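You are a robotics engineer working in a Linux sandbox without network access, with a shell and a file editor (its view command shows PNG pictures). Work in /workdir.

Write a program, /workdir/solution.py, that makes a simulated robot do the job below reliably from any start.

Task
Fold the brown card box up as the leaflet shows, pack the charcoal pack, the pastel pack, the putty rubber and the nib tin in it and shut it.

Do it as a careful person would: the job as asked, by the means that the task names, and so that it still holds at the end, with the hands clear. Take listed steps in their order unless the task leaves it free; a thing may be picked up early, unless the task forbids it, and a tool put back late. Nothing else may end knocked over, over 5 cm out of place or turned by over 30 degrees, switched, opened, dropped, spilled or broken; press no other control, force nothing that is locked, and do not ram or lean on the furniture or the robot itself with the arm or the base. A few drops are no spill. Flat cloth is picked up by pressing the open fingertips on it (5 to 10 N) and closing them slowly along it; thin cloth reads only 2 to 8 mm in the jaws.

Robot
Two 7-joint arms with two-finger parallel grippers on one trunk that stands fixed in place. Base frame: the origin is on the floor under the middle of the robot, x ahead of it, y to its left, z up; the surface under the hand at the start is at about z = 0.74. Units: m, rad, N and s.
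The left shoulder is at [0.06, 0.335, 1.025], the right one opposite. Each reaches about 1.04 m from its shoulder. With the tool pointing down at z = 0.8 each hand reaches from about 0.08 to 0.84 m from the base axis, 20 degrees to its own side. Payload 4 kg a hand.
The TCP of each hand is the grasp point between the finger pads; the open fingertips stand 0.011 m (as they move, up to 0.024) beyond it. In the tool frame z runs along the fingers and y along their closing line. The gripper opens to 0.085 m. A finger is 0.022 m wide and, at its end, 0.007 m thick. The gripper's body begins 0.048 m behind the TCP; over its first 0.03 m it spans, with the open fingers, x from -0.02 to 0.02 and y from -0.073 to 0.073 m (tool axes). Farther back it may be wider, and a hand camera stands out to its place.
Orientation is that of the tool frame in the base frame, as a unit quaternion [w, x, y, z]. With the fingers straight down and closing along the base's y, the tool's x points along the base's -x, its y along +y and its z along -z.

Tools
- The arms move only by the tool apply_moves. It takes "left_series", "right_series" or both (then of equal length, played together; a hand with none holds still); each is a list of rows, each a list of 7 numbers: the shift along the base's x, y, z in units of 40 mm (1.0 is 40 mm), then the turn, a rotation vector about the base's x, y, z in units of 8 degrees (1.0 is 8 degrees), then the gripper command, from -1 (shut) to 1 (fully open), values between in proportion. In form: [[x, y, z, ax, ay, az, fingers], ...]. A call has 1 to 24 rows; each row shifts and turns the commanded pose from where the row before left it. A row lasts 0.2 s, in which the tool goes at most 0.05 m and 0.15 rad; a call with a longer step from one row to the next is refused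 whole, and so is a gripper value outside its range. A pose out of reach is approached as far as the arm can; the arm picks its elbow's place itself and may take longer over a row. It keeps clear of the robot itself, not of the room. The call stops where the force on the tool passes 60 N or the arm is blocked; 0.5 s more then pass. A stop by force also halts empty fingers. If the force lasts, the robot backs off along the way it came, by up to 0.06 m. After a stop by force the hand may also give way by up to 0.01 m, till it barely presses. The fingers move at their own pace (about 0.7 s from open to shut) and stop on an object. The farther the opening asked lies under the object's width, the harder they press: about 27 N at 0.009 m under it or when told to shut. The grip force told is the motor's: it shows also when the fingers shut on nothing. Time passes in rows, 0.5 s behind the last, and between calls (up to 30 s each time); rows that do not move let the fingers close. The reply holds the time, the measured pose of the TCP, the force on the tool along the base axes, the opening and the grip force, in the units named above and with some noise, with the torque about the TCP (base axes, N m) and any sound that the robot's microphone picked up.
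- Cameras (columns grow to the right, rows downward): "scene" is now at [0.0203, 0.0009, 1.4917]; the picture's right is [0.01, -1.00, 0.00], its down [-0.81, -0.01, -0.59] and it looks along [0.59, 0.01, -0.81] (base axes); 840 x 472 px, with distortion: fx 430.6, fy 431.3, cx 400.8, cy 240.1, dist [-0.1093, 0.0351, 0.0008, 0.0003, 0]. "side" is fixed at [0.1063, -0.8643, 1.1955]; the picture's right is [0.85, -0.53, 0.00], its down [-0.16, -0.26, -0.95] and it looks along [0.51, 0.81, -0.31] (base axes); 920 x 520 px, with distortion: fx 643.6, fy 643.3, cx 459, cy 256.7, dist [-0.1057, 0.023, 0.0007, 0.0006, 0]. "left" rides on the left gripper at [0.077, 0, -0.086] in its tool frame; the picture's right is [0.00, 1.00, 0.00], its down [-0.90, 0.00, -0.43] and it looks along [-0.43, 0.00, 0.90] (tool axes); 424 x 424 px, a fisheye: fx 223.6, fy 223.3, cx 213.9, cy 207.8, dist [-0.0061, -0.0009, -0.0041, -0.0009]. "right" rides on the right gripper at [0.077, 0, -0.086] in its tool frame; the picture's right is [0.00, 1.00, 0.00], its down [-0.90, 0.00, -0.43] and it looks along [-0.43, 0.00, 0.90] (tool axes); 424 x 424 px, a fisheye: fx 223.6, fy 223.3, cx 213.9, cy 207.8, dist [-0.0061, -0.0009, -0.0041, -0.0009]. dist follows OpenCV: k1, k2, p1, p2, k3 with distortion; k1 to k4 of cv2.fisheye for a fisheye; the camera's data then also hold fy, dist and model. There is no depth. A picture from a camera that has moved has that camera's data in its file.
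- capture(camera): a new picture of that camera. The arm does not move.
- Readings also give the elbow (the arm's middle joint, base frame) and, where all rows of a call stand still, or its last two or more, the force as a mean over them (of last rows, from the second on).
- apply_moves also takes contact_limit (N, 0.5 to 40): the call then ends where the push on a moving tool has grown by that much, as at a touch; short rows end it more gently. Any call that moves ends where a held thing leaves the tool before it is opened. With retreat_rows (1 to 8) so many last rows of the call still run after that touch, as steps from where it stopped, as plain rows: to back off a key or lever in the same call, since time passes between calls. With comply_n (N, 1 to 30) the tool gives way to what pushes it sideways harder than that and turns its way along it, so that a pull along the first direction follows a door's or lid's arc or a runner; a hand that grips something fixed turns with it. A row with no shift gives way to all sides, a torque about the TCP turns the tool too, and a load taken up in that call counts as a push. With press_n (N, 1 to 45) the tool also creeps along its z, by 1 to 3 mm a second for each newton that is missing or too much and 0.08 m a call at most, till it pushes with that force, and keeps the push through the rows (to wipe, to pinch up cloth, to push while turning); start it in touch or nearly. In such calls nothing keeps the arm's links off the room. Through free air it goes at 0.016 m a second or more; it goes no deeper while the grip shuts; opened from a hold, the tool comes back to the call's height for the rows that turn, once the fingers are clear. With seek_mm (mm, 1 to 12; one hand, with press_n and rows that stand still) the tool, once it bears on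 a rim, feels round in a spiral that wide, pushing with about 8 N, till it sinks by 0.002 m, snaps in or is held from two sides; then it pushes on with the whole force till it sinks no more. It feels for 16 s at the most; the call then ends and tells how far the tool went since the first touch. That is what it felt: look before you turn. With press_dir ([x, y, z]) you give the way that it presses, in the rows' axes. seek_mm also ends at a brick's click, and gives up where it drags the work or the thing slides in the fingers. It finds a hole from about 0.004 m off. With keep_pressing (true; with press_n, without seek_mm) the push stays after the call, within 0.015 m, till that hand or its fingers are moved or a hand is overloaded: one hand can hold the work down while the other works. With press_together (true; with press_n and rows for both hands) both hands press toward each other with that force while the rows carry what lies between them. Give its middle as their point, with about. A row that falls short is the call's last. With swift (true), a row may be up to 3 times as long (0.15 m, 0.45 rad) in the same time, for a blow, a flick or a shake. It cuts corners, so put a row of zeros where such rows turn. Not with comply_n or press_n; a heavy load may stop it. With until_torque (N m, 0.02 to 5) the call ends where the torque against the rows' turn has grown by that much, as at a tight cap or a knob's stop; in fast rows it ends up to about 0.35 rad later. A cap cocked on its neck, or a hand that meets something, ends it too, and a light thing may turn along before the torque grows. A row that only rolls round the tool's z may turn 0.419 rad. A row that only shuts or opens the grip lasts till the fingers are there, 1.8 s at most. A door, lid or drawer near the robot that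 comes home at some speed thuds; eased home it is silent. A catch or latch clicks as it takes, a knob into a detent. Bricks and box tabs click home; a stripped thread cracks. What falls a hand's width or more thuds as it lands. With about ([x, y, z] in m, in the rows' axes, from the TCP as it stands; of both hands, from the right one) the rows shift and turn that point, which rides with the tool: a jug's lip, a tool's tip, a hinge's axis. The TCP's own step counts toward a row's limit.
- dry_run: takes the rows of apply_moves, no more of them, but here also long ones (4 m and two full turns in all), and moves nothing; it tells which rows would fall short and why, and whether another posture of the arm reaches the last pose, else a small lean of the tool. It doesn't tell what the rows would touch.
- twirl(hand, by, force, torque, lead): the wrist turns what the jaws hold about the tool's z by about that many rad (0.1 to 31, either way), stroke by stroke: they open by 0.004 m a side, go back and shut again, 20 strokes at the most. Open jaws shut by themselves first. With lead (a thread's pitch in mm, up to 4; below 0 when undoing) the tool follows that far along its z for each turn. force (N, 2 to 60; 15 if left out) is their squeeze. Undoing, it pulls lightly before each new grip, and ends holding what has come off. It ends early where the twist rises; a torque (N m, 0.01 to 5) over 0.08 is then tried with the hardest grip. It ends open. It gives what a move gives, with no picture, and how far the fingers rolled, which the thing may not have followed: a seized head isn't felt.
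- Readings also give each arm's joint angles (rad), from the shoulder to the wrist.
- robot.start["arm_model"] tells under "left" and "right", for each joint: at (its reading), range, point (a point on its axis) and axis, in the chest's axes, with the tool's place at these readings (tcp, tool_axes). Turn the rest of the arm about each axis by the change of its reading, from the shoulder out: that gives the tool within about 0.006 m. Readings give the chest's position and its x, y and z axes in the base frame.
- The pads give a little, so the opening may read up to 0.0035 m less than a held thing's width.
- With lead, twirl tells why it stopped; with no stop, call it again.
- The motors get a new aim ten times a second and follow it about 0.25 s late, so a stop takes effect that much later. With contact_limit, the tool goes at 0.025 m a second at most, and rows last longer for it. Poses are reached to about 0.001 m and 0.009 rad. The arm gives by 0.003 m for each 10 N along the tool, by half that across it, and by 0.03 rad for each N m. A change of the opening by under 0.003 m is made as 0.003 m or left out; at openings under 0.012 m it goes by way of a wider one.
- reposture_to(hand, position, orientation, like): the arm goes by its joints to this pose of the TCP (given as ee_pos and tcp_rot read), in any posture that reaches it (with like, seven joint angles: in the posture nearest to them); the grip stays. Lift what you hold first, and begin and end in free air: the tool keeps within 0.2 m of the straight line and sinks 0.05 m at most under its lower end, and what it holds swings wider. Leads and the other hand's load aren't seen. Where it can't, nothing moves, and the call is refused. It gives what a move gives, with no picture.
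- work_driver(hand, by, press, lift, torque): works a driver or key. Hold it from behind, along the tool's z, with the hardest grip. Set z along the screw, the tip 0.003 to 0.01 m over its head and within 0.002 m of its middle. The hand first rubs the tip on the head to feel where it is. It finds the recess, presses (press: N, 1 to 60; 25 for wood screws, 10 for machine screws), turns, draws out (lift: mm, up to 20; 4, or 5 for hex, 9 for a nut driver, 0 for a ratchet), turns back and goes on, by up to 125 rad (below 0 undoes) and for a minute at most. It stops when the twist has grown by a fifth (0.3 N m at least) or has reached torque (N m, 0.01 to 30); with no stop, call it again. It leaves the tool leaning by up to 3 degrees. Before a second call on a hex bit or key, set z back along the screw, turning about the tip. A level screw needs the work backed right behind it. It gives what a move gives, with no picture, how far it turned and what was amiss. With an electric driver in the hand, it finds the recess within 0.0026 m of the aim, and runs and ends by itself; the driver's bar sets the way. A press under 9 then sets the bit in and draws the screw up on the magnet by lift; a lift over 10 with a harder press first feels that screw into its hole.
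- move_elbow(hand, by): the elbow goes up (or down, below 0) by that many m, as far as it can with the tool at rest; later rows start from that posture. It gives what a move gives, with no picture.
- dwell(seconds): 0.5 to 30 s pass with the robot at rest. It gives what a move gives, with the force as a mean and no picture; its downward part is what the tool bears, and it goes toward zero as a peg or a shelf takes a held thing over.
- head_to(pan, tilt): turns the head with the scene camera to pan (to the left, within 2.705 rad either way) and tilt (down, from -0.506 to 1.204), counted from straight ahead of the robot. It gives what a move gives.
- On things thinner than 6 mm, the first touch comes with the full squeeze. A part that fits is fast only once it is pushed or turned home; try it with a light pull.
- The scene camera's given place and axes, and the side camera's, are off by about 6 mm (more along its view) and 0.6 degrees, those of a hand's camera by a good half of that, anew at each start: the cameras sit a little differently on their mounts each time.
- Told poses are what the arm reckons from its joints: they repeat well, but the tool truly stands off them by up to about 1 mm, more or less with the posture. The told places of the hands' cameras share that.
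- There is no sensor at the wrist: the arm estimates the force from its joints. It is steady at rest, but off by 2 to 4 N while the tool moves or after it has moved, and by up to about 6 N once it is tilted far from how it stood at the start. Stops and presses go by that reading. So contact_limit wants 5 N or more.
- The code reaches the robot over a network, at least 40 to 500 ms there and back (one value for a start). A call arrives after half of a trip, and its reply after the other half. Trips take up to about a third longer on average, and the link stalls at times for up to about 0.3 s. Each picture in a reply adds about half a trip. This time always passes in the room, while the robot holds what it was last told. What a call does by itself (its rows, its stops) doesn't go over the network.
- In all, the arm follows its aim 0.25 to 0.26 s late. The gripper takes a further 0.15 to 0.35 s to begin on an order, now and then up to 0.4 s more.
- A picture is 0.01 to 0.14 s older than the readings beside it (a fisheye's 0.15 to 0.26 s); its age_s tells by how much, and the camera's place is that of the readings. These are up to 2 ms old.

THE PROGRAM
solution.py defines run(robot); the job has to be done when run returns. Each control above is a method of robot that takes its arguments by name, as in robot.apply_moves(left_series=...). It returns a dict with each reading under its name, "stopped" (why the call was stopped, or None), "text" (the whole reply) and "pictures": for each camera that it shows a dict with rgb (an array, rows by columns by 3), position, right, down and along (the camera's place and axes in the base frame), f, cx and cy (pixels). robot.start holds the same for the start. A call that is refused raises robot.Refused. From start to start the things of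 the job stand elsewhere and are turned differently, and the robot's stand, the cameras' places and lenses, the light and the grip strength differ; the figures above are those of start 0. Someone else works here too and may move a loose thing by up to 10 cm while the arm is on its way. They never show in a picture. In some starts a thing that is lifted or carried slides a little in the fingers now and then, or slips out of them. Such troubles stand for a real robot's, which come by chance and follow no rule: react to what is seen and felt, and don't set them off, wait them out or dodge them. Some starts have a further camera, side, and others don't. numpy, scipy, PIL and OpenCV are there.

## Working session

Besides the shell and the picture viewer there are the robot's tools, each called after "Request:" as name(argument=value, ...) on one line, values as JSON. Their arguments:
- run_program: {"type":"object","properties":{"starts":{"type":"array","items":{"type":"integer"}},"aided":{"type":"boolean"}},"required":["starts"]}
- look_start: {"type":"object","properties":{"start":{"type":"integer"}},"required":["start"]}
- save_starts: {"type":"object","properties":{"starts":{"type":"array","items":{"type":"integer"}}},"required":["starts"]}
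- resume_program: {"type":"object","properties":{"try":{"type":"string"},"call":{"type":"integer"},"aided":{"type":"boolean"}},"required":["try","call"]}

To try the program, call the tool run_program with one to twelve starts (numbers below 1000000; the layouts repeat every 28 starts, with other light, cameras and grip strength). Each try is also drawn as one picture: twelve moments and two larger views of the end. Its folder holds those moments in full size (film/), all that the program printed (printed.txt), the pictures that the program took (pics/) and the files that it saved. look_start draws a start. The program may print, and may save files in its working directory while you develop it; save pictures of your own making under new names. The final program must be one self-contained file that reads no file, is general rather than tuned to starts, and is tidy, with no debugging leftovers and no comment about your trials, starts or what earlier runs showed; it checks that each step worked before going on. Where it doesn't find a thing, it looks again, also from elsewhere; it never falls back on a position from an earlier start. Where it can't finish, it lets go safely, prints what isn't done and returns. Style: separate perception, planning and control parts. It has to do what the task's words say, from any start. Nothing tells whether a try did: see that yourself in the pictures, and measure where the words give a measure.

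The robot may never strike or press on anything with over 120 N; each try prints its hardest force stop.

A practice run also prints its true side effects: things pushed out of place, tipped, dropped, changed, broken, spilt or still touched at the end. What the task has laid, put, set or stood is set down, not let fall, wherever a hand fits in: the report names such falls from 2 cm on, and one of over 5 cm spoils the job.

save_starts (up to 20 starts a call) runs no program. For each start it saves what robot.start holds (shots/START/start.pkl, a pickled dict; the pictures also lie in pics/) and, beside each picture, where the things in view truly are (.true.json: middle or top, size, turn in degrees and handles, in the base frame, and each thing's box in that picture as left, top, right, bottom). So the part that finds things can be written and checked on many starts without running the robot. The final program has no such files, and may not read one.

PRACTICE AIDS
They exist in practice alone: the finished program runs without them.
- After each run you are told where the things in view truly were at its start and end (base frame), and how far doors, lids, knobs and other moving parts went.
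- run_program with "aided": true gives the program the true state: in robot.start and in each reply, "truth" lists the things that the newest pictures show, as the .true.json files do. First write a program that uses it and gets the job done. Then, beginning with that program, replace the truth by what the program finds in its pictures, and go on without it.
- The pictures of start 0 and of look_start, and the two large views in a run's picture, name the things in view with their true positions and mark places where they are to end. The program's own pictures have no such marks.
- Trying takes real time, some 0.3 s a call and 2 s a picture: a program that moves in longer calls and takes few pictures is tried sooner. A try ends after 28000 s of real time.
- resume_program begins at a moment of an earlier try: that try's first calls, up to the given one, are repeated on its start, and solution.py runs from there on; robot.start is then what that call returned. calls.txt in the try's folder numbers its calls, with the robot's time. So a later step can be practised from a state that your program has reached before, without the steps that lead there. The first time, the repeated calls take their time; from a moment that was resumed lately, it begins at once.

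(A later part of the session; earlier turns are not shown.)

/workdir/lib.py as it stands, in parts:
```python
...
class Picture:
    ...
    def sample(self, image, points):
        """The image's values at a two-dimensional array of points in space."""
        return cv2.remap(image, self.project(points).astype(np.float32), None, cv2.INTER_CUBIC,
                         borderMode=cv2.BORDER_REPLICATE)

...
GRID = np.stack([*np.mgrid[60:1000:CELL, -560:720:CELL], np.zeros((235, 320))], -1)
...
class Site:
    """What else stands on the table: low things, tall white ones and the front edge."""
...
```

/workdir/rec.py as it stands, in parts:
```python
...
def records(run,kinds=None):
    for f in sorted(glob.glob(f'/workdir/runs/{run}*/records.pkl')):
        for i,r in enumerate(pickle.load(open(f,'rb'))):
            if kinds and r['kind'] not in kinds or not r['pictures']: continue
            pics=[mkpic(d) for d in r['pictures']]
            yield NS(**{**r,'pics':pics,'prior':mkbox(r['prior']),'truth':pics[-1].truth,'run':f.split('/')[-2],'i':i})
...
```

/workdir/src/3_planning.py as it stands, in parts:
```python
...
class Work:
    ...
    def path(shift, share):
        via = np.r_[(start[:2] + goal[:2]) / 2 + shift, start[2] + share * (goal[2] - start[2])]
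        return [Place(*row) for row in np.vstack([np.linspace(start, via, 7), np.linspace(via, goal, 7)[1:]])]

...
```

```bash
cd /workdir && for s in 1 3 4 8 10 11; do echo "-- $s"; grep -v "^glance" runs/043_start$s/log.txt | grep -B4 -A1 "PRINT.*ears" | cut -c1-140; done; echo; echo ALL sweeps; grep -h -E "^   [0-9]+  [lr] \[ *-?(6[0-9]|7[0-9])\.[0-9]* +-?(9|10)[0-9]\.[0-9]* +(9|1[0-9])\.[0-9]*\] w0" runs/043_start[1-6]/log.txt | cut -c1-100
```

```text
-- 1
   151  r [ 122.4 -108.7   85. ] w0 F[0.3 0.8 0.4] BW=1 LS=64 LFE=82 RS=80 RBE=94 
   152  r [ 122.1 -108.5   11.5] w0 F[ 0.4 -1.1  2. ]  
   MOVED 153 apply_moves brown card box [ 6. 28. -2.] -5
   153  r [  76.3 -104.7    9.7] w0 F[ 8.7 -6.5  3.2] FW=-0 LS=92 RS=92 
PRINT Trying to fold the right ears in: the right hand is 8 mm off its aim and feels 11 N.
look 160 [ 416.8  241.  -110.5]  err [ 1.  -1.8 20.6] {'RS': (86, 85), 'RBE': (94, -10), 'RFE': (-10, -10)} LS=86 RS=86
-- 3
   ! 114 stopped in row 2 (right hand): the held thing left the tool; the commanded pose is now the measured one 
   115  l [-121.8 -109.1   85.3] w0 F[-0.1  0.   1.6] FW=0 BW=0 LS=81 LBE=94 RS=73 RFE=-9 
   ! 116 stopped in row 10 (left hand): the force on the tool changed by as much as was asked; the commanded pose now lies on the row's line
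   116  l [-122.2 -108.4   47.2] w0 F[-1.9  0.3  1.4] LS=79 LFE=-11 
PRINT Trying to fold the left ears in: stopped in row 10 (left hand): the force on the tool changed by as much as was asked; the commanded p
   ! 118 stopped in row 3 (right hand): the held thing left the tool; the commanded pose is now the measured one 
-- 4
   103 fly l [-122.3  107.7   85. ] w0 F[-0.3 -0.5 -0.1]  [-0.8  1.1 -1.3  1.6  0.9  1.1  2.7]
   106  l [-120.9  107.3   11.4] w0 F[-0.4 -1.3 -0.5]  
   107  l [-71.2  98.1  12.5] w0 F[ 0.5 -0.   0.1] LS=92 LBE=63 
   108  l [-99.   96.8  15.4] w48 F[-9.9  7.5  1.2] LS=93 
PRINT Trying to fold the left ears in: the left hand is 9 mm off its aim and feels 13 N.
look 116 [452.6 206.  -99.8]  err [ 1.7 -0.  -0.7] {'LS': (86, 87), 'LBE': (33, -9), 'LFE': (-12, -11)} LS=86 LBE=33
-- 8
   141 fly r [121.6 107.5  85.1] w0 F[1.1 0.9 3.2]  [ 0.1  1.1 -1.1  1.4  1.   0.9  1.9]
   144  r [122.5 107.6  11.6] w0 F[0.8 0.5 3.5]  
   145  r [72.5 97.4 12.1] w0 F[ 5.1 -0.6  1.4] RS=92 RBE=64 
   146  r [95.7 97.5 14.9] w49 F[6.4 4.8 1.8] RBE=68 
PRINT Trying to fold the right ears in: the right hand is 7 mm off its aim and feels 8 N.
look 154 [458.  207.1 -90. ]  err [1.8 0.9 0.2] {'RS': (86, 86), 'RBE': (38, 0), 'RFE': (-11, -12)} LS=84 LBE=81 LFE=86
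-- 10
   103 fly l [-122.   107.6   85.3] w0 F[-0.6  0.2  0.5]  [-0.6  1.2 -1.3  1.2  0.8  1.2  2.9]
   106  l [-121.7  107.8   11.5] w0 F[-0.7 -0.5  1.3]  
   107  l [-71.7  98.2  12.5] w0 F[-2.3  1.4  0.1] LS=92 LBE=65 
   108  l [-97.8  95.8  15.4] w49 F[-8.3  6.7 -0.3] LBE=67 
PRINT Trying to fold the left ears in: the left hand is 8 mm off its aim and feels 11 N.
look 116 [544.6 216.  -99.8]  err [2.2 0.7 0. ] {'LS': (87, 88), 'LBE': (37, -14), 'LFE': (-13, -13)} LS=87 LBE=37
-- 11
   140 fly r [122.5 107.5  85.4] w0 F[-2.2  1.5  0.5]  [ 0.1  1.1 -1.1  1.4  1.   0.9  1.9]
   143  r [122.  107.5  10.9] w0 F[-1.8  2.   0.4]  
   144  r [72.5 99.2 12.2] w0 F[-0.9  3.5  0.1] RS=92 RBE=64 
   145  r [96.4 98.1 14.8] w50 F[3.7 8.2 1.4] RBE=68 
PRINT Trying to fold the right ears in: the right hand is 8 mm off its aim and feels 9 N.
look 153 [458.6 209.2 -89.1]  err [ 1.2  1.7 -0.6] {'RS': (86, 84), 'RBE': (40, -6), 'RFE': (-10, -11)} LS=85 LBE=82 LFE=85 RS=86

ALL sweeps
   107  l [-72.7  98.9  11.9] w0 F[-0.1  0.8  1.2] LS=92 LBE=62 
   116  l [-72.1 -98.9  11.8] w0 F[ 0.3 -2.7  2.2] LS=92 LFE=62 
   143  r [71.4 98.5 12.3] w0 F[0.5 0.8 0.1] RS=92 RBE=64 
   153  r [  76.3 -104.7    9.7] w0 F[ 8.7 -6.5  3.2] FW=-0 LS=92 RS=92 
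   172  r [ 71.6 -98.8  12.4] w0 F[ 2.  -0.3  0.1] RS=92 RFE=62 
   107  l [-71.8  98.4  11.9] w0 F[-1.7  0.5 -0.6] LS=92 LBE=64 
   116  l [-71.3 -98.8  12.4] w0 F[-1.  -2.  -0.2] LS=92 LFE=64 
   144  r [72.6 98.5 12.6] w0 F[1.  0.2 1.8] RS=91 RBE=61 
   153  r [ 72.3 -98.2  12.7] w0 F[ 1.5 -1.2  0.6] RS=92 RFE=64 
   107  l [-71.4  97.6  12.1] w0 F[-2.4  0.  -0.5] LS=92 LBE=65 
   136  l [-71.6 -98.5  11.7] w0 F[-2.  -0.7  0. ] LS=92 LFE=62 
   163  r [72.4 98.  11.5] w0 F[2.6 0.9 0. ] RS=92 RBE=63 
   172  r [  72.3 -100.    11.8] w0 F[ 1.6 -1.9  0.3] RS=92 RFE=60 
   107  l [-71.2  98.1  12.5] w0 F[ 0.5 -0.   0.1] LS=92 LBE=63 
   128  l [-72.4  98.6  11.6] w0 F[-1.3 -0.4 -0.7] LBE=64 
   137  l [-72.3 -98.2  12.5] w0 F[-1.2 -2.6  0. ] LS=92 LFE=63 
   165  r [72.  98.5 11.9] w0 F[1.9 1.2 1.8] RS=92 RBE=63 
   174  r [ 71.6 -98.5  11.6] w0 F[1.  0.7 1.8] RS=92 RFE=64 
   107  l [-71.5  98.7  12.4] w0 F[0.5 2.6 1.9] LS=92 LBE=62 
   116  l [-71.5 -98.6  11.8] w0 F[-0.1 -0.4  0.5] LS=92 LFE=66 
   144  r [71.9 99.1 11.7] w0 F[ 0.6  0.2 -1. ] RS=92 RBE=62 
   109  l [-71.3  97.4  11.9] w0 F[ 0.4  2.7 -0.8] LS=92 LBE=65 
   118  l [-71.3 -99.5  12.3] w0 F[ 0.5 -0.3 -0.5] LS=92 LFE=62 
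   146  r [71.6 97.5 12.3] w0 F[ 1.   2.7 -2.3] RS=92 RBE=66 
   155  r [ 71.4 -99.4  12.6] w0 F[ 0.5 -1.3 -0.7] RS=92 RFE=62 
```

```bash
cd /workdir && for s in 2 4 8 3; do echo "-- $s"; grep -v "^glance" runs/043_start$s/log.txt | grep -A14 "== fold the back wall" | cut -c1-150; done
```

```text
-- 2
== fold the back wall 240 677
   242 fly l [  0.2 105.8 109.5] w30 F[ 0.8 -0.7 -0.2]  [-0.2  1.1 -1.   1.1  0.6  1.7 -0.7]
   245  l [ -0.2 106.1  11.7] w30 F[ 1.2 -0.1  1.3]  
   246 press l [  0.2 106.6   8.3] w31 F[ 0.5 -4.5 25.4]  
   248 fly r [ -0.4 -99.5 111.2] w0 F[-1.6 -1.4  0.1]  [ 0.7  0.9 -1.   1.6  1.2  1.1 -0.5]
   251  r [  0.5 -96.4  38.9] w0 F[-2.1 -0.3  0.7]  
   252  r [ -0.  -87.   42.2] w0 F[  2.3 -10.4   2.3]  
   MOVED 253 apply_moves brown card box [78.  0. 75.] 0
   253  r [ -0.2 109.1 161.2] w0 F[ 3.2 -5.4 16.4] BW=91 LBE=96 RBE=96 
PRINT Trying to fold the back wall: the right hand is 11 mm off its aim and feels 18 N.
   MOVED 254 apply_moves brown card box [-69.   0. -40.] 0
   MOVED 255 apply_moves brown card box [-10.   0. -37.] 0
look 260 [389.5 209.4 -90.3]  err [1.7 1.2 0. ] {'BW': (30, 31)} IW=99 BW=30 LBE=93
# fold_lid_flaps 260
== fold the lid flap in 260 741
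-- 4
== fold the back wall 261 647
   263 fly l [ -0.4 105.6 109.9] w30 F[-0.5 -0.4 -0.5]  [-0.2  1.1 -1.   1.1  0.6  1.7 -0.6]
   266  l [ -0.5 105.9  12.1] w30 F[-0.5 -0.2 -0.2]  
   267 press l [  0.2 106.    7.9] w32 F[-2.1 -1.8 24.4]  
   269 fly r [ -0.4 -99.3 111.1] w0 F[0.3 0.8 1.5]  [ 0.7  0.9 -1.   1.5  1.2  1.1 -0.5]
   272  r [  0.1 -95.9  39.5] w0 F[2.1 0.3 2. ]  
   273  r [ -1.  -85.9  42.4] w0 F[  4.  -10.3   4.4]  
   MOVED 274 apply_moves brown card box [77.  0. 76.] 0
   274  r [ -0.3 110.9 160.8] w0 F[ 6.  -0.9 15. ] BW=91 LBE=91 
PRINT Trying to fold the back wall: the right hand is 10 mm off its aim and feels 16 N.
   MOVED 275 apply_moves brown card box [-69.   0. -42.] 0
   MOVED 277 apply_moves brown card box [ -9.   0. -35.] 0
look 282 [399.8 211.1 -90.1]  err [ 0.7 -0.2 -0.5] {'BW': (29, 30)} BW=29
# fold_lid_flaps 282
== fold the lid flap in 282 706
-- 8
== fold the back wall 262 783
   264 fly l [  0.2 106.2 109.4] w30 F[-1.  -2.1  0.6]  [-0.2  1.1 -1.1  1.2  0.6  1.7 -0.7]
   267  l [ -0.  106.   11.3] w30 F[-1.7 -1.1  1.9]  
   268 press l [  0.1 106.5   8.2] w31 F[-2.4 -2.9 25. ]  
   270 fly r [  0.6 -99.7 111.8] w0 F[ 2.  -1.5  3.2]  [ 0.7  0.9 -1.   1.6  1.2  1.1 -0.5]
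   273  r [ -0.  -96.6  39.7] w0 F[ 1.2 -1.   2.6]  
   274  r [ -0.4 -86.2  42.3] w0 F[  4.2 -11.8   5.3]  
   MOVED 275 apply_moves brown card box [78. -1. 76.] 0
   275  r [ -0.3 111.  160.3] w0 F[ 6.2 -2.8 16.7] WT=77 IW=102 BW=91 LBE=91 
PRINT Trying to fold the back wall: the right hand is 10 mm off its aim and feels 18 N.
   MOVED 276 apply_moves brown card box [-69.   1. -40.] 0
   MOVED 277 apply_moves brown card box [ -7.   0. -17.] 0
   ! 277 stopped in row 3 (left hand): the held thing left the tool; the commanded pose is now the measured one 
   MOVED 278 apply_moves brown card box [ -3.   0. -20.] 0
look 283 [378.5 209.7 -90.3]  err [ 0.3  0.4 -0. ] {'BW': (28, 32)} LBE=93
-- 3
== fold the back wall 259 631
   261 fly l [ -0.2 105.6 109.6] w30 F[-1.   2.7  0.9]  [-0.2  1.1 -1.1  1.2  0.6  1.7 -0.7]
   264  l [ -0.1 105.8  11.6] w30 F[-0.9  2.7  2.4]  
   265 press l [ -0.  106.5   8.3] w30 F[-1.8 -0.2 24.5]  
   267 fly r [   0.4 -100.1  111.8] w0 F[ 0.8 -2.7  0.5]  [ 0.7  0.9 -1.   1.6  1.2  1.1 -0.5]
   270  r [  0.3 -97.4  39.3] w0 F[-0.4 -1.1  1.7]  
   271  r [ -0.9 -84.7  42.6] w0 F[ 0.9 -9.9  2.6]  
   MOVED 272 apply_moves brown card box [77.  1. 76.] 0
   273  r [ -0.2 112.9 160.7] w0 F[ 3.7 -3.  12.2] BW=91 
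   MOVED 274 apply_moves brown card box [-62.  -1. -32.] 0
   274  r [  0.2 -51.6 140.2] w0 F[0.5 0.4 0.9] BW=36 
look 281 [380.1 210.3 -89.7] tipped err [ 0.9 -0.4 -0.5] {'BW': (36, 35)} 
# fold_lid_flaps 281
== fold the lid flap in 281 702
   283 fly r [  9.5 160.2 110.1] w50 F[ 1.  -1.2 -0.1]  [ 0.4  1.  -0.9  1.4  1.3  0.8 -0.9]
```

```bash
cd /workdir && for s in 1 7 10; do echo "-- $s"; grep -v "^glance" runs/043_start$s/log.txt | sed -n '/== lock the front/,/# fold_back/p' | cut -c1-150 | awk -v s=$s 'NR>8 && (s==7 || NR<24)'; done
```

```text
-- 1
   219  r [  -0.5 -172.8   47.8] w61 F[ 0.4 -1.5 -0.5] WT=2 IW=31 
   220  r [ -44.7 -201.2   39. ] w0 F[ 0.8 -0.5 -0.6]  
   221  r [ -45.1 -196.9    6.1] w0 F[ 0.8 -2.3  2.2]  
   222  r [-45.2 -48.9  65.3] w0 F[ 0.3 -2.9 -0.2] FW=91 WT=12 IW=59 LS=84 LFE=93 
   223  r [-45.2 -68.4  62.8] w46 F[ 0.8 -0.9  2.3] FW=89 IW=62 
   224  r [-45.1 -65.1  53.9] w44 F[0.5 0.5 5.4] IW=64 
   225  r [-44.5 -61.5  32.5] w34 F[ 0.6 -1.5  3.5] IW=115 LFE=90 
   226  r [-44.4 -66.9  30.4] w21 F[-2.  -6.7 18.5] WT=23 IW=124 LS=86 RFE=90 
   ! 227 stopped in row 3 (left hand): the held thing left the tool; the commanded pose is now the measured one 
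   228  l [ 57.3 -71.6  58.9] w0 F[-4.  -1.4  2.3] FW=90 WT=27 IW=126 
   229  l [ 57.8 -71.7  55.1] w0 F[-6.7  1.1 26.4] WT=29 BW=-0 
   230  l [ 57.9 -71.7  54.4] w0 F[-6.1  1.  25.2] r [-44.1 -71.3  29.2] w13 F[ 1.  -0.5  4.7] WT=40 LS=87 
PRINT Trying to lock the front wall: the right hand is 12 mm off its aim and feels 5 N.
look 238 [422.  253.5 -10.5]  err [-0.4  1.5  0.4] {'FW': (57, 0), 'IW': (75, 0)} IW=75
   240 fly l [ -0.1  34.7 109.7] w50 F[0.6 1.1 1.5] FW=52 WT=24 LFE=88 [-0.9  0.8 -1.1  1.9  0.5  0.9 -1.8]
-- 7
   230  r [   0.2 -172.4   47.3] w58 F[ 0.8 -2.6 -0.7] WT=4 IW=30 
   231  r [ -45.  -201.1   39.6] w0 F[ 1.9 -2.8 -0.7]  
   232  r [ -45.5 -197.     5.4] w0 F[ 1.6 -2.  -1.4]  
   233  r [-45.1 -49.4  65.2] w0 F[ 0.7 -5.5  2.7] FW=91 WT=14 IW=56 LS=74 LFE=100 RFE=101 
   234  r [-45.3 -68.4  63.2] w46 F[-0.  -0.8  4.1] IW=59 LFE=97 RFE=94 
   235  r [-45.3 -65.   54.2] w44 F[ 2.3 -0.2  2.7] FW=89 IW=61 
   236  r [-45.2 -57.4  47.5] w38 F[-4.2 -3.4 27.7] FW=92 WT=10 IW=91 LS=81 LFE=99 RFE=114 
PRINT Trying to lock the front wall: the right hand is 17 mm off its aim and feels 28 N.
look 245 [370.1 241.1   9.9]  err [-0.7  0.3  0.1] {'FW': (52, 0), 'IW': (47, 1)} 
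   247 fly l [ -0.3  35.  110.5] w50 F[ 1.3  0.2 -2. ] FW=52 WT=4 IW=47 LFE=94 RFE=94 [-1.1  0.6 -1.2  2.3  0.5  0.6 -2.2]
   250  l [-0.1 35.1 12.2] w50 F[ 1.1 -1.3  0. ]  
   251 press l [ 0.8 35.2  6.4] w53 F[-0.2  1.4 36.8]  
   253 fly r [  -0.3 -155.6  113.4] w60 F[-0.3 -0.6  2.2]  [ 0.3  1.  -1.2  1.5  0.9  1.1  1.8]
   256  r [  -0.8 -156.    13.5] w60 F[ 0.8 -1.4  2.2] WT=5 IW=54 
   257  r [   1.  -133.2    7.5] w61 F[ 0.1 -5.7 10.5] FW=77 WT=8 IW=59 
   258  r [  -0.5 -106.6   47.6] w61 F[ 0.7 -3.4  1. ] FW=91 WT=6 IW=47 LFE=96 RFE=102 
   259  r [  -0.3 -173.3   47.3] w60 F[ 0.1 -1.3  0. ] FW=52 LFE=94 RFE=94 
   260  r [ -45.7 -201.3   40.2] w0 F[ 1.7 -2.6 -1.3]  
   261  r [ -46.2 -197.     6.7] w0 F[ 0.3 -3.2 -1.5]  
   262  r [-45.8 -49.   65.5] w0 F[ 0.8 -3.6  2.8] FW=91 WT=8 IW=63 
   263  r [-46.  -69.7  62.2] w46 F[ 3.4 -0.6  2.2] FW=84 IW=73 
   264  r [-45.2 -66.9  53. ] w43 F[ 1.7 -1.4  2.4] FW=82 IW=76 
   265  r [-46.7 -62.   32.8] w35 F[ 2.8 -1.1  5.2] FW=91 WT=14 IW=113 LS=84 LFE=91 
   266  r [-46.4 -67.2  29.9] w22 F[-0.9 -3.3 18.5] WT=24 IW=122 LS=86 RFE=90 
   ! 267 stopped in row 3 (left hand): the held thing left the tool; the commanded pose is now the measured one 
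   268  l [ 58.8 -71.6  59.9] w0 F[-0.4  1.5  0.2] WT=29 IW=126 
   269  l [ 58.3 -71.9  55. ] w0 F[-2.6  4.1 24.9] WT=30 
   270  l [ 58.7 -71.1  53.7] w0 F[-2.1  5.4 22.9] r [-46.3 -72.4  27.4] w11 F[ 1.2 -2.6  5.7] WT=50 IW=124 LS=88 
   271  l [ 58.8 -70.3  53.1] w0 F[-1.5  7.5 29.2] r [-46.1 -73.1  26.3] w9 F[-0.5 -5.6 12.5] WT=59 IW=120 
   ! 272  click, click
   272  l [ 58.8 -69.7  50.8] w0 F[-1.8  8.6 30.6] r [-46.  -73.1  23.7] w10 F[-1.  -6.7 11.6] WT=80 IW=100 RS=89 
   273  l [ 58.9 -72.4  50.9] w0 F[-1.9  4.5 29.1] r [-46.4 -72.6  25.2] w24 F[-0.7 -1.5  1.6] IW=97 
   274  l [ 59.1 -72.1  50.8] w0 F[-1.8  4.7 28.8] r [-46.9 -72.7  98.6] w71 F[ 0.1 -0.6  2. ] WT=83 
PRINT Trying to lock the front wall: the right hand is 9 mm off its aim and feels 2 N.
look 281 [371.3 240.7   9.1]  err [-0.5  0.7  0.2] {'FW': (89, 88), 'IW': (96, 96)} 
# fold_back_wall 281
-- 10
   220  r [   0.1 -173.1   47.5] w60 F[-1.   0.7  1.3] WT=6 IW=26 
   221  r [ -45.2 -200.7   38.8] w0 F[ 1.2 -0.   1.2]  
   222  r [ -45.2 -196.7    6.2] w0 F[-0.4 -1.6  1.9]  
   223  r [-45.2 -49.5  65. ] w0 F[ 0.7 -5.4  2.8] FW=91 WT=19 IW=52 LFE=94 RFE=98 
   224  r [-45.6 -68.1  63.2] w47 F[0.7 0.2 2.7] IW=53 RFE=95 
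   225  r [-45.4 -64.6  53.9] w44 F[-1.   1.2  5.9] FW=89 IW=56 
   226  r [-45.5 -61.2  31.6] w35 F[ 0.7 -0.9  5.2] IW=110 LFE=91 
   227  r [-45.2 -66.8  28.3] w23 F[-2.4 -1.3 14.5] WT=25 IW=121 RFE=90 
   ! 228 stopped in row 2 (left hand): the held thing left the tool; the commanded pose is now the measured one 
   229  l [ 57.4 -72.1  59.5] w0 F[-0.8 -0.1  0.5] WT=28 IW=126 LS=87 
   230  l [ 58.1 -72.8  55.6] w0 F[-4.5  2.4 21.8] WT=30 
   231  l [ 58.1 -72.7  55.2] w0 F[-4.1  2.7 21.2] r [-44.9 -71.4  26.7] w14 F[0.4 0.1 2.7] WT=42 
PRINT Trying to lock the front wall: the right hand is 10 mm off its aim and feels 3 N.
look 239 [500.  252.8   9.7]  err [0.6 3.1 0.2] {'FW': (80, 0), 'IW': (94, 0)} 
   241 fly l [ -0.5  34.  110. ] w50 F[0.2 0.8 0.9] FW=52 WT=25 IW=74 LFE=89 [-0.8  0.8 -1.1  1.9  0.5  0.8 -2.2]
```

```bash
cd /workdir && for s in 1 10; do echo "-- $s"; grep -v "^glance" runs/043_start$s/log.txt | sed -n '/PRINT Trying to lock/,/# fold_back/p' | cut -c1-150 | tail -n +6; done; for s in 2 3 5; do echo "-- $s"; grep -v "^glance" runs/043_start$s/log.txt | sed -n '/== lock the front/,/# fold_back/p' | cut -c1-150 | tail -n +15 | grep -E " r \["; done;  echo; grep -E "^look.*(BE|FE)'" runs/043_start7/log.txt | cut -c1-170; grep -v "^glance" runs/043_start7/log.txt | sed -n '/# lock_front/,/== lock the/p' | cut -c1-150
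```

```text
-- 1
   246 fly r [ -45.1 -125.   115. ] w83 F[ 1.  -2.2  1.1]  [-0.   1.2 -1.3  2.2 -0.9 -0.6 -2.8]
   249  r [ -44.8 -105.9   44.1] w83 F[ 2.4 -0.9  0.4]  
   250  r [-45.5 -50.3  66.1] w84 F[-0.2 -5.5 -0.4] FW=90 LFE=91 
   251  r [-44.8 -61.8  49.1] w43 F[-1.4 -4.2 -0.5] LFE=93 RFE=94 
   252  r [-44.9 -61.8  31.7] w35 F[ 0.2 -1.   2.9] WT=31 IW=98 
   253  r [-44.9 -70.7  21.9] w17 F[ 0.7 -6.   7.1] WT=41 IW=122 LFE=90 RFE=90 
   ! 254 stopped in row 2 (left hand): the held thing left the tool; the commanded pose is now the measured one 
   255  l [ 57.6 -71.9  59.3] w0 F[-2.6  0.7  1.8]  
   256  l [ 57.8 -72.1  55. ] w0 F[-7.7  1.4 24.2] WT=45 IW=120 
   257  l [ 57.8 -71.9  53.8] w0 F[-7.6  2.  23.3] r [-44.6 -71.9  19.2] w9 F[1.2 1.  0.1] WT=57 IW=122 RS=88 
   258  l [ 58.3 -71.3  53.6] w0 F[-8.7  2.7 30.6] r [-44.4 -71.6  18.7] w9 F[ 1.2 -2.2  8.7] WT=60 IW=119 
   259  l [ 58.5 -71.4  53.3] w0 F[-9.7  3.8 32.8] r [-44.  -71.8  18.9] w9 F[ 1.1 -3.2 10.3] WT=63 IW=117 
   ! 260  click, click
   260  l [ 58.6 -70.8  51.3] w0 F[-8.4  3.6 34.5] r [-44.2 -71.9  16.6] w10 F[ 1.1 -3.2 10.5] WT=82 IW=99 LS=89 
   261  l [ 58.6 -70.8  50.7] w0 F[-8.   3.1 33. ] r [-45.4 -72.3  19.7] w24 F[-0.8 -0.6 -2.4] WT=88 IW=92 
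   262  l [ 58.9 -71.2  50.4] w0 F[-7.3  2.5 32.4] r [-45.3 -72.8  92.3] w70 F[-0.4  0.4 -1.6] WT=91 IW=90 RS=89 
   263  l [ 57.7 -71.7  89.7] w0 F[-2.7  0.2  1.9]  
look 270 [424.  255.9 -10.8]  err [0.2 1.2 0.6] {'FW': (89, 87), 'IW': (90, 96)} 
# fold_back_wall 270
-- 10
   247 fly r [ -44.8 -125.7  116.2] w84 F[ 0.3 -1.1  2.2]  [-0.2  1.3 -1.3  1.6  0.7  0.6  2.3]
   250  r [ -45.1 -105.7   44.7] w84 F[ 0.9 -0.9  3. ]  
   251  r [-44.2 -49.8  66.8] w84 F[ 0.9 -4.7 -0.3] FW=89 
   252  r [-44.5 -61.8  50.5] w42 F[ 1.1 -1.3  3.2] LFE=92 RFE=92 
   253  r [-45.2 -61.9  32.1] w34 F[ 0.7 -1.8  4.2] WT=32 IW=98 
   254  r [-44.4 -69.3  22.9] w17 F[-1.1 -1.7  6.7] WT=40 IW=122 LFE=90 RFE=90 
   ! 255 stopped in row 2 (left hand): the held thing left the tool; the commanded pose is now the measured one 
   256  l [ 58.6 -71.5  59.4] w0 F[-0.8  1.2  0.5]  
   257  l [ 58.6 -72.8  55.1] w0 F[-4.6  3.4 22.1] WT=43 
   258  l [ 58.7 -72.3  54.6] w0 F[-4.   3.9 21.2] r [-43.7 -72.1  21.8] w10 F[2.1 0.4 2.8] FW=91 WT=54 RS=88 
   259  l [ 59.1 -71.3  53.7] w0 F[-3.8  5.8 25.9] r [-43.5 -72.7  20.7] w9 F[-0.  -2.5  9.5] WT=61 IW=119 
   ! 260  click, click
   260  l [ 59.  -71.1  51.7] w0 F[-4.2  6.1 26.2] r [-43.2 -72.9  18.5] w10 F[ 0.3 -2.8  9.7] WT=81 IW=100 LS=89 
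   261  l [ 59.4 -72.3  52.1] w0 F[-3.9  4.1 25.8] r [-44.5 -72.9  20.3] w24 F[ 0.8 -0.9 -0.1]  
   262  l [ 59.7 -72.   52. ] w0 F[-3.7  4.6 25.7] r [-44.7 -73.6  93. ] w70 F[ 0.2  0.2 -1. ]  
   263  l [ 58.1 -72.5  89.5] w0 F[-0.5  0.3  0. ] IW=98 
look 270 [502.2 253.1   9.1]  err [0.5 2.3 0.1] {'FW': (90, 88), 'IW': (98, 96)} 
# fold_back_wall 270
-- 2
   206  r [-45.7 -59.9  33.5] w35 F[0.5 1.1 4.5] IW=114 LFE=90 RFE=93 
   207  r [-45.6 -66.2  29.1] w22 F[-0.7 -0.5 17.1] WT=26 IW=122 RFE=90 
   211  l [ 58.3 -70.9  54.1] w0 F[-6.1  3.3 20.8] r [-45.2 -71.3  26.3] w11 F[1.6 1.8 4.4] WT=50 IW=123 RS=88 
   212  l [ 58.3 -70.3  53.1] w0 F[-6.   5.4 26.2] r [-45.3 -72.3  25.1] w9 F[ 0.7 -2.  10.6] WT=60 IW=120 
   213  l [ 58.5 -69.6  51. ] w0 F[-5.7  4.6 28. ] r [-45.  -71.9  22.5] w10 F[ 0.8 -1.9 10.3] WT=81 IW=99 LS=89 
   214  l [ 58.5 -71.2  51.2] w0 F[-5.4  3.6 27. ] r [-45.5 -72.   25. ] w24 F[-0.4  1.3 -0.1] IW=97 
   215  l [ 58.7 -71.   51.1] w0 F[-4.9  3.7 26.7] r [-45.5 -72.6  96.1] w70 F[-0.1  1.  -0.2]  
-- 3
   225  r [-45.2 -61.3  32.9] w35 F[-0.9 -0.9  3.4] IW=112 
   226  r [-45.6 -67.4  25.7] w20 F[-1.1 -0.4  8.2] WT=27 IW=127 LFE=90 RFE=90 
   230  l [ 58.8 -71.6  54. ] w0 F[ 0.1  3.8 23.4] r [-45.2 -72.   24.9] w12 F[-0.3 -0.8  3.5] WT=49 IW=123 RS=88 
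   231  l [ 58.8 -69.9  51. ] w0 F[-0.3  6.2 25.4] r [-45.3 -73.   21.2] w10 F[-1.8 -4.   6.3] WT=80 IW=101 LS=89 
   232  l [ 58.9 -69.8  50.7] w0 F[-0.7  7.3 30.6] r [-45.2 -72.7  21. ] w10 F[-1.8 -4.6  8.9]  
   233  l [ 59.1 -71.4  50.7] w0 F[-1.   4.6 29.9] r [-45.8 -71.7  22.9] w24 F[-1.2 -0.6  0.1] WT=84 IW=96 
   234  l [ 59.3 -71.   50.4] w0 F[-0.6  5.1 29.1] r [-46.1 -72.4  95.8] w70 F[-1.3  0.4  0.1] WT=86 IW=94 
-- 5
   206  r [-44.9 -61.5  32.1] w35 F[-0.6  0.7  2.5] IW=115 LFE=93 RFE=92 
   207  r [-44.8 -67.1  23.5] w20 F[-0.4  1.8  6.8] WT=28 IW=127 LFE=90 RFE=90 
   211  l [ 58.8 -70.9  53.5] w0 F[-2.1  0.9 25.8] r [-44.8 -72.2  20.5] w10 F[0.3 1.8 1.8] WT=57 IW=121 RS=88 
   212  l [ 59.2 -70.3  50.9] w0 F[-1.8  3.  27.9] r [-44.5 -72.2  18. ] w10 F[ 0.9 -2.4  6.3] WT=81 IW=100 LS=89 
   213  l [ 59.1 -71.1  51.2] w0 F[-1.8  1.9 27.7] r [-44.9 -72.4  20.6] w24 F[ 0.2  0.8 -1. ] IW=98 
   214  l [ 59.3 -71.1  51.1] w0 F[-1.5  1.9 27.4] r [-45.1 -71.7  92.8] w70 F[ 0.1 -0.2 -1.2]  

look 135 [460.3 201.4 -90.4]  err [1.1 0.4 0.1] {'LS': (87, 88), 'LBE': (93, 95), 'LFE': (94, 92)} 
look 172 [474.3 164.6 -91.1]  err [ 1.9 36.4  0.5] {'RS': (74, 86), 'RBE': (94, 93), 'RFE': (-12, 93)} LS=70
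look 199 [477.  166.1 -90.7]  err [ 1.3 -0.4  0.1] {'RS': (86, 87), 'RBE': (94, 94), 'RFE': (94, 94)} 
# lock_front 199
== slide the box 199 555
   201 fly l [ 91.8   0.2 109.3] w50 F[-0.3 -0.   0.1]  [-0.1  1.  -1.3  1.6  1.   1.3  1.8]
   204  l [91.8  0.1 20.9] w50 F[-1.  -0.5  0.6]  
   205  l [91.6  0.6 21.2] w3 F[-0.7 -0.  -0.9] RS=90 
   207  l [-89.3 -18.   22.6] w3 F[ 0.1  0.4 -1. ]  
   208  l [-89.4 -17.9  21.3] w3 F[-0.6  0.3 -0.5]  
   209  l [-89.3 -17.8  22.3] w32 F[-1.   0.3 -0.5] RS=86 
   210  l [-89.6 -17.8  90.5] w32 F[-0.9 -1.3 -0.7]  
look 216 [369.3 239.5   9.8]  err [-1.   0.7 -0. ] {} 
== lock the front wall 216 595
```

```bash
cd /workdir && for s in 1 3; do echo "-- $s"; grep -v "^glance" runs/043_start$s/log.txt | sed -n '/== shut the lid/,$p' | cut -c1-130 | grep -v held | head -22; done; grep -E "^look.*LLW|^look.*RLW|^look.*'LF'" runs/043_start*/log.txt | sed -E 's/.*start([0-9]+).*\{(.*)\}.*/\1 \2/' | tr '\n' ';'
```

```text
-- 1
== shut the lid 516 1258
   518 fly r [  -1.  -113.8  103.3] w51 F[ 0.5 -0.7 -0.3]  [-0.2  0.8 -0.9  2.1  1.1  0.1 -0.2]
   521  r [  0.4 -88.4  34.5] w51 F[-0.3 -3.  -0.2]  
   523 fly l [ -0.  274.  173.1] w0 F[-0.2  0.2  3.2]  [-1.   0.8 -1.1  1.6  0.5  1.3  0. ]
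   526  l [  0.  273.4  93.2] w0 F[-0.5  1.1  1.5]  
   527  l [  0.2  25.  146.8] w0 F[0.2 0.1 3.4] LID=29 
   528  l [ -0.2  11.6 131.2] w0 F[-1.   0.2  3.9] LID=39 
   529  l [ 0.3  9.8 92.2] w0 F[-1.4 -0.5  3. ] BW=91 LID=57 
   530  l [ 0.6 39.4 82.9] w68 F[-1.4 -0.7  2.4]  
   531  l [ 0.5 57.3 52.9] w69 F[-0.8 -1.1  3.2] LID=67 
   532  l [ 0.6 52.7 55.3] w58 F[-1.2 -0.9  4.1]  
   533  r [ -0.3 -85.   88.1] w51 F[-1.2 -2.2  1. ]  
   534  r [  0.2 -64.9  76.6] w51 F[ 0.  -3.9  0.2] BW=87 LID=72 LF=117 
   535  l [ 0.8 52.9 50.4] w55 F[-0.7  2.7  3.5] r [  0.4 -69.3  53.2] w51 F[ 0.8 -2.9  0.3] LID=80 
   536  r [   0.1 -120.9   86.6] w51 F[ 2.5  0.2 -0.2] BW=89 LF=96 
   537  l [ 0.7 51.4 47.8] w55 F[-3.3 -0.   4. ] LID=86 LF=92 
   538  l [ 1.1 56.  77.2] w55 F[-1.5 -0.1  3. ] BW=83 LID=65 LF=68 LBE=89 RBE=90 
   542 fly r [  0.5 -48.1 110.3] w0 F[-0.3  0.4 -0.4] LID=46 [ 0.4  1.  -1.1  1.3  0.9  1.3  1.5]
   545  r [ -0.4 -48.3  48.4] w0 F[ 1.7 -0.1 -1.1] BW=50 
   546  r [ -0.1 -48.3  49.2] w0 F[ 1.9 -0.2 -1.1]  
   547  r [ -0.2 -48.8  70. ] w0 F[ 1.1 -0.1 -1.4]  
look 553 [439.1 147.  -10.8]  err [1.5 0.4 0.7] {'BW': (50, 52), 'LID': (46, 105)} 
-- 3
== shut the lid 473 1160
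   475 fly r [   0.1 -113.9  103.3] w52 F[-0.3  0.1  0.6]  [-0.4  1.  -1.1  1.8  0.6  0.5  0.7]
   478  r [  0.3 -88.7  34.3] w52 F[ 0.5 -1.5  0.7]  
   480 fly l [ -0.  274.  173.2] w0 F[0.3 1.2 1.2]  [-1.   0.8 -1.2  1.7  0.5  1.2 -0.3]
   483  l [  0.2 274.3  92.8] w0 F[-0.8  0.9  1. ]  
   484  l [ -0.5  25.4 146.6] w0 F[0.5 3.9 0.5] LID=28 
   485  l [ -0.7  12.2 130.9] w0 F[-1.6  3.4  1.5] BW=91 LID=38 
   486  l [-1.1 10.3 92.6] w0 F[-0.2  3.1  2.8] LID=56 
   487  l [-0.8 40.4 82.9] w68 F[-0.8  1.7  1.5]  
   488  l [-0.9 57.9 52.9] w69 F[-0.4  1.6  3.1] LID=66 
   489  l [-1.  53.8 55.4] w58 F[-0.6  2.7  1.1]  
   490  r [ -0.1 -85.6  86.8] w49 F[-1.1 -2.2 -0.5]  
   491  r [  0.4 -64.9  76. ] w49 F[-1.3 -6.7  0.5] BW=86 LID=72 LF=111 
   493  l [-1.2 53.3 53. ] w58 F[-2.6  4.9  5.9] r [  0.1 -69.1  53.3] w49 F[-0.8 -3.4 -0.5] BW=88 LID=78 LF=108 LBE=90 RBE=90 
   494  l [-0.7 52.2 52.6] w58 F[-1.7  3.2  5.3] r [  -0.1 -120.1   86.4] w49 F[-0.7 -1.5  0.9] LF=96 
   495  l [ 0.4 51.8 48.3] w55 F[-0.2  2.5  3.1] LID=85 LF=92 
   496  l [ 0.2 56.1 78.1] w58 F[ 0.4  1.5 -0.6] BW=87 
   500 fly r [ -0.4 -48.6 109.6] w0 F[-0.3  1.5  1. ]  [ 0.3  1.  -1.1  1.3  0.9  1.4  1.8]
   503  r [ -0.2 -48.9  49.4] w0 F[-0.7 -2.6  2.5] LID=93 LF=87 
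   504  r [ -0.2 -48.8  49.3] w0 F[-0.9 -2.7  2.1]  
   505  r [ -0.4 -48.6  70.4] w0 F[-0.8 -2.6 -0.3]  
look 511 [485.6 100.3  -0.3]  err [ 0.4 -0.9 -0.5] {'BW': (87, 87), 'LID': (93, 92)} RS=89
1 'LF': (66, 65);1 'LLW': (96, 97);1 'RLW': (94, 92);10 'LF': (65, 55);10 'LLW': (96, 96);10 'RLW': (93, 93);11 'LF': (66, 55);11 'LLW': (96, 96);11 'RLW': (97, 97);12 'LF': (65, 57);12 'LLW': (94, 95);12 'RLW': (94, 94);2 'LF': (66, 66);2 'LLW': (96, 80);2 'RLW': (96, 87);3 'LF': (65, 61);3 'LLW': (94, 95);3 'RLW': (93, 94);4 'LF': (67, 66);4 'LLW': (96, 79);4 'RLW': (94, 86);5 'LF': (65, 55);5 'LLW': (94, 95);5 'RLW': (94, 94);6 'LF': (65, 60);6 'LLW': (94, 95);6 'RLW': (93, 93);7 'LF': (67, 60);7 'LLW': (95, 95);7 'RLW': (94, 94);8 'LF': (65, 66);8 'LLW': (96, 81);8 'RLW': (94, 86);
```

```bash
cd /workdir && grep -B7 -A6 "MOVED.*putty" runs/043_start1/log.txt | cut -c1-130; echo; grep -B6 -A5 "MOVED.*putty" runs/043_start6/log.txt | cut -c1-130; echo; grep -B9 -A12 "MOVED.*charc" runs/043_start11/log.txt | cut -c1-130; tail -5 runs/043_start10/log.txt | cut -c1-150
```

```text
   448  r [-50.4   4.3 112. ] w50 F[ 0.7  0.2 -1.8]  
look 454 [439.9 148.9 -10.7]  err [1.1 0.6 0.8] {} 
find 455 1 pastel pack [392.5 162.5  80. ] (array([ 0.5, -0.5]), -1, [0.743, 0.761])
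== pack the putty rubber 455 1144
find 456 1 putty rubber [ 485.  -112.5  120. ] (array([ 4. , -0.5]), -5, [0.748, 0.765])
below putty rubber [ 482.5 -112.5  125. ] (array([ 1.5, -0.5]), 0, [0.748, 0.765])
below nib tin [ 425. -155.    0.] (array([ 1., -2.]), 54, [0.748, 0.766])
   MOVED 460 apply_moves putty rubber [50. 15.  0.] 2
   ! 461 stopped in row 13 (right hand): the force on the tool changed by as much as was asked; the commanded pose now lies on the
   feel 461 24.8 [ 2.  -1.5  1. ]
PRINT Trying to pack the putty rubber: the fingers came down on something.
look 467 [439.9 148.9 -10.7]  err [0.8 0.6 0.8] {} 
find 468 1 putty rubber [535.  -97.5 130. ] (array([ 4. , -0.5]), 3, [0.748, 0.765])
below putty rubber [532.5 -97.5 125. ] (array([ 1.5, -0.5]), -2, [0.748, 0.765])

look 408 [472.  129.7 -10.3]  err [-0.7 -0.4 -0.4] {} 
find 409 1 pastel pack [420. 140.  80.] (array([-4., -2.]), 0, [0.743, 0.761])
== pack the putty rubber 409 1105
find 410 1 putty rubber [ 407.5 -110.   100. ] (array([-4.5,  0. ]), 0, [0.748, 0.765])
below putty rubber [ 412.5 -108.8  100. ] (array([0.5, 1.2]), 0, [0.748, 0.765])
below nib tin [ 342.5 -122.5    0. ] (array([-0.5,  0.5]), 79, [0.748, 0.766])
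   MOVED 414 apply_moves putty rubber [52. -3.  0.] 1
   MOVED 415 apply_moves putty rubber [47. -2.  0.] -1
   ! 415 stopped in row 18 (right hand): the force on the tool changed by as much as was asked; the commanded pose now lies on the
   feel 415 8.8 [ 0.4 -1.4  4.6]
   416  r [ -16.4 -244.6   15.4] w52 F[ 0.1  0.3 -1.9]  
   417  r [ -16.5 -244.7   11.8] w26 F[ 0.1  0.3 -1.8]  
PRINT Trying to pack the putty rubber: the right hand holds nothing.

      held 383 1044.7 char [-1.4 -2.7 12.9] [0.748, 0.766] 0
   ! 383 stopped in row 18 (right hand): the force on the tool changed by as much as was asked; the commanded pose now lies on the
   feel 383 8.9 [ 0.1 -0.1  4.2]
      held 384 1046.0 char [-1.3 -1.8 18.3] [0.748, 0.766] 0
   384  r [  65.5 -360.4   15.2] w50 F[ 1.4  1.4 -1. ]  
      held 385 1048.7 char [-0.6 -0.5 18.3] [0.748, 0.766] 16
   385  r [  65.4 -360.5   12.3] w30 F[ 1.5  1.6 -1. ]  
      held 386 1050.1 char [-0.5  0.  18.2] [0.805, 0.823] 16
   386  r [  65.9 -360.7   69.2] w30 F[ 0.7  1.  -1.5]  
   MOVED 387 apply_moves charcoal pack [-15.  74. -58.] -3
   ! 387 stopped in row 7 (right hand): the held thing left the tool; the commanded pose is now the measured one 
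   388  r [-0.3  3.8 69.6] w24 F[ 1.8 -0.7 -0.7]  
PRINT Trying to pack the charcoal pack: the right hand holds nothing.
look 394 [421.8 159.8  -0.6]  err [-0.4  0.2 -0.1] {} 
find 395 1 charcoal pack [ 460.  -127.5  110. ] (array([-9. ,  0.5]), 8, [0.74, 0.772])
below charcoal pack [ 471.2 -127.5  105. ] (array([2.2, 0.5]), 3, [0.74, 0.772])
      held 400 1079.3 char [ 0.1 -2.9 12.9] [0.74, 0.772] 0
   ! 400 stopped in row 18 (right hand): the force on the tool changed by as much as was asked; the commanded pose now lies on the
   feel 400 8.8 [1.3 0.2 2.2]
      held 401 1080.1 char [ 0.1 -1.9 20.3] [0.74, 0.772] 0
   401  r [  52.2 -286.9   16.1] w50 F[ 1.8  0.5 -0.4]  
      held 402 1082.9 char [ 0.6 -0.8 20.7] [0.74, 0.772] 15
   421  r [ -0.6   3.2 111.3] w39 F[ 1.2 -1.3 -1.2]  
look 427 [481.4 119.1  -0.2]  err [0.4 0.3 0.2] {} 
find 428 1 charcoal pack [470.  122.5  90. ] (array([-11. ,  -1.5]), 0, [0.743, 0.761])
== pack the pastel pack 428 1228
PRINT Not done: nothing like the red one was found.
```

```bash
cd /workdir
for s in 2 5 6 7 8 11 12; do grep -v "^glance" runs/043_start$s/log.txt | sed -n '/== shut the lid/,$p' | grep -v held | sed -n '13,17p' | grep -oE "(BW|LID|LF)=[0-9]+" | tr '\n' ' '; echo; done
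cat > /tmp/s1.py <<'E'
import sys; sys.path.insert(0,'/workdir')
from rec import *
ims=[]
for run in ['043_start10','043_start0/','043_start11','043_start6','043_start12','043_start4']:
    r=list(records(run.rstrip('/')+'/..'*0,['look']))
    r=[x for x in r if x.run==run.rstrip('/')][-1 if run!='043_start10' else -1]
    p=r.pics[0]; site=Site(p,r.truth)
    im=np.clip(p.sample(p.rgb,GRID)[...,::-1],0,255).astype(np.uint8).copy()
    for d,c in zip(site.distances,((0,255,0),(0,0,255))): im[abs(d)<5]=c
    ims.append(cv2.resize(im[::-1,::-1],None,fx=1.3,fy=1.3))
cv2.imwrite('pics/m.png',np.vstack([np.hstack(ims[:3]),np.hstack(ims[3:])]))
E
python3 /tmp/s1.py
```

```text
BW=86 LID=72 LF=114 LID=82 LF=112 LF=92 LID=87 LF=91 
BW=86 LID=72 LF=113 LID=81 LF=111 LF=93 LID=86 
BW=87 LID=72 LF=116 LID=80 BW=88 LF=94 LID=86 LF=92 BW=87 
BW=86 LID=71 LF=113 LID=81 LF=109 LF=93 LID=87 LF=91 
BW=85 LID=72 LF=111 LID=81 BW=86 LF=92 LID=86 
BW=86 LID=71 LF=113 LID=81 LF=111 LF=93 LID=87 LF=91 
BW=86 LID=72 LF=114 BW=90 LID=76 LF=97 LID=84 LF=94 BW=86 LF=92 
```

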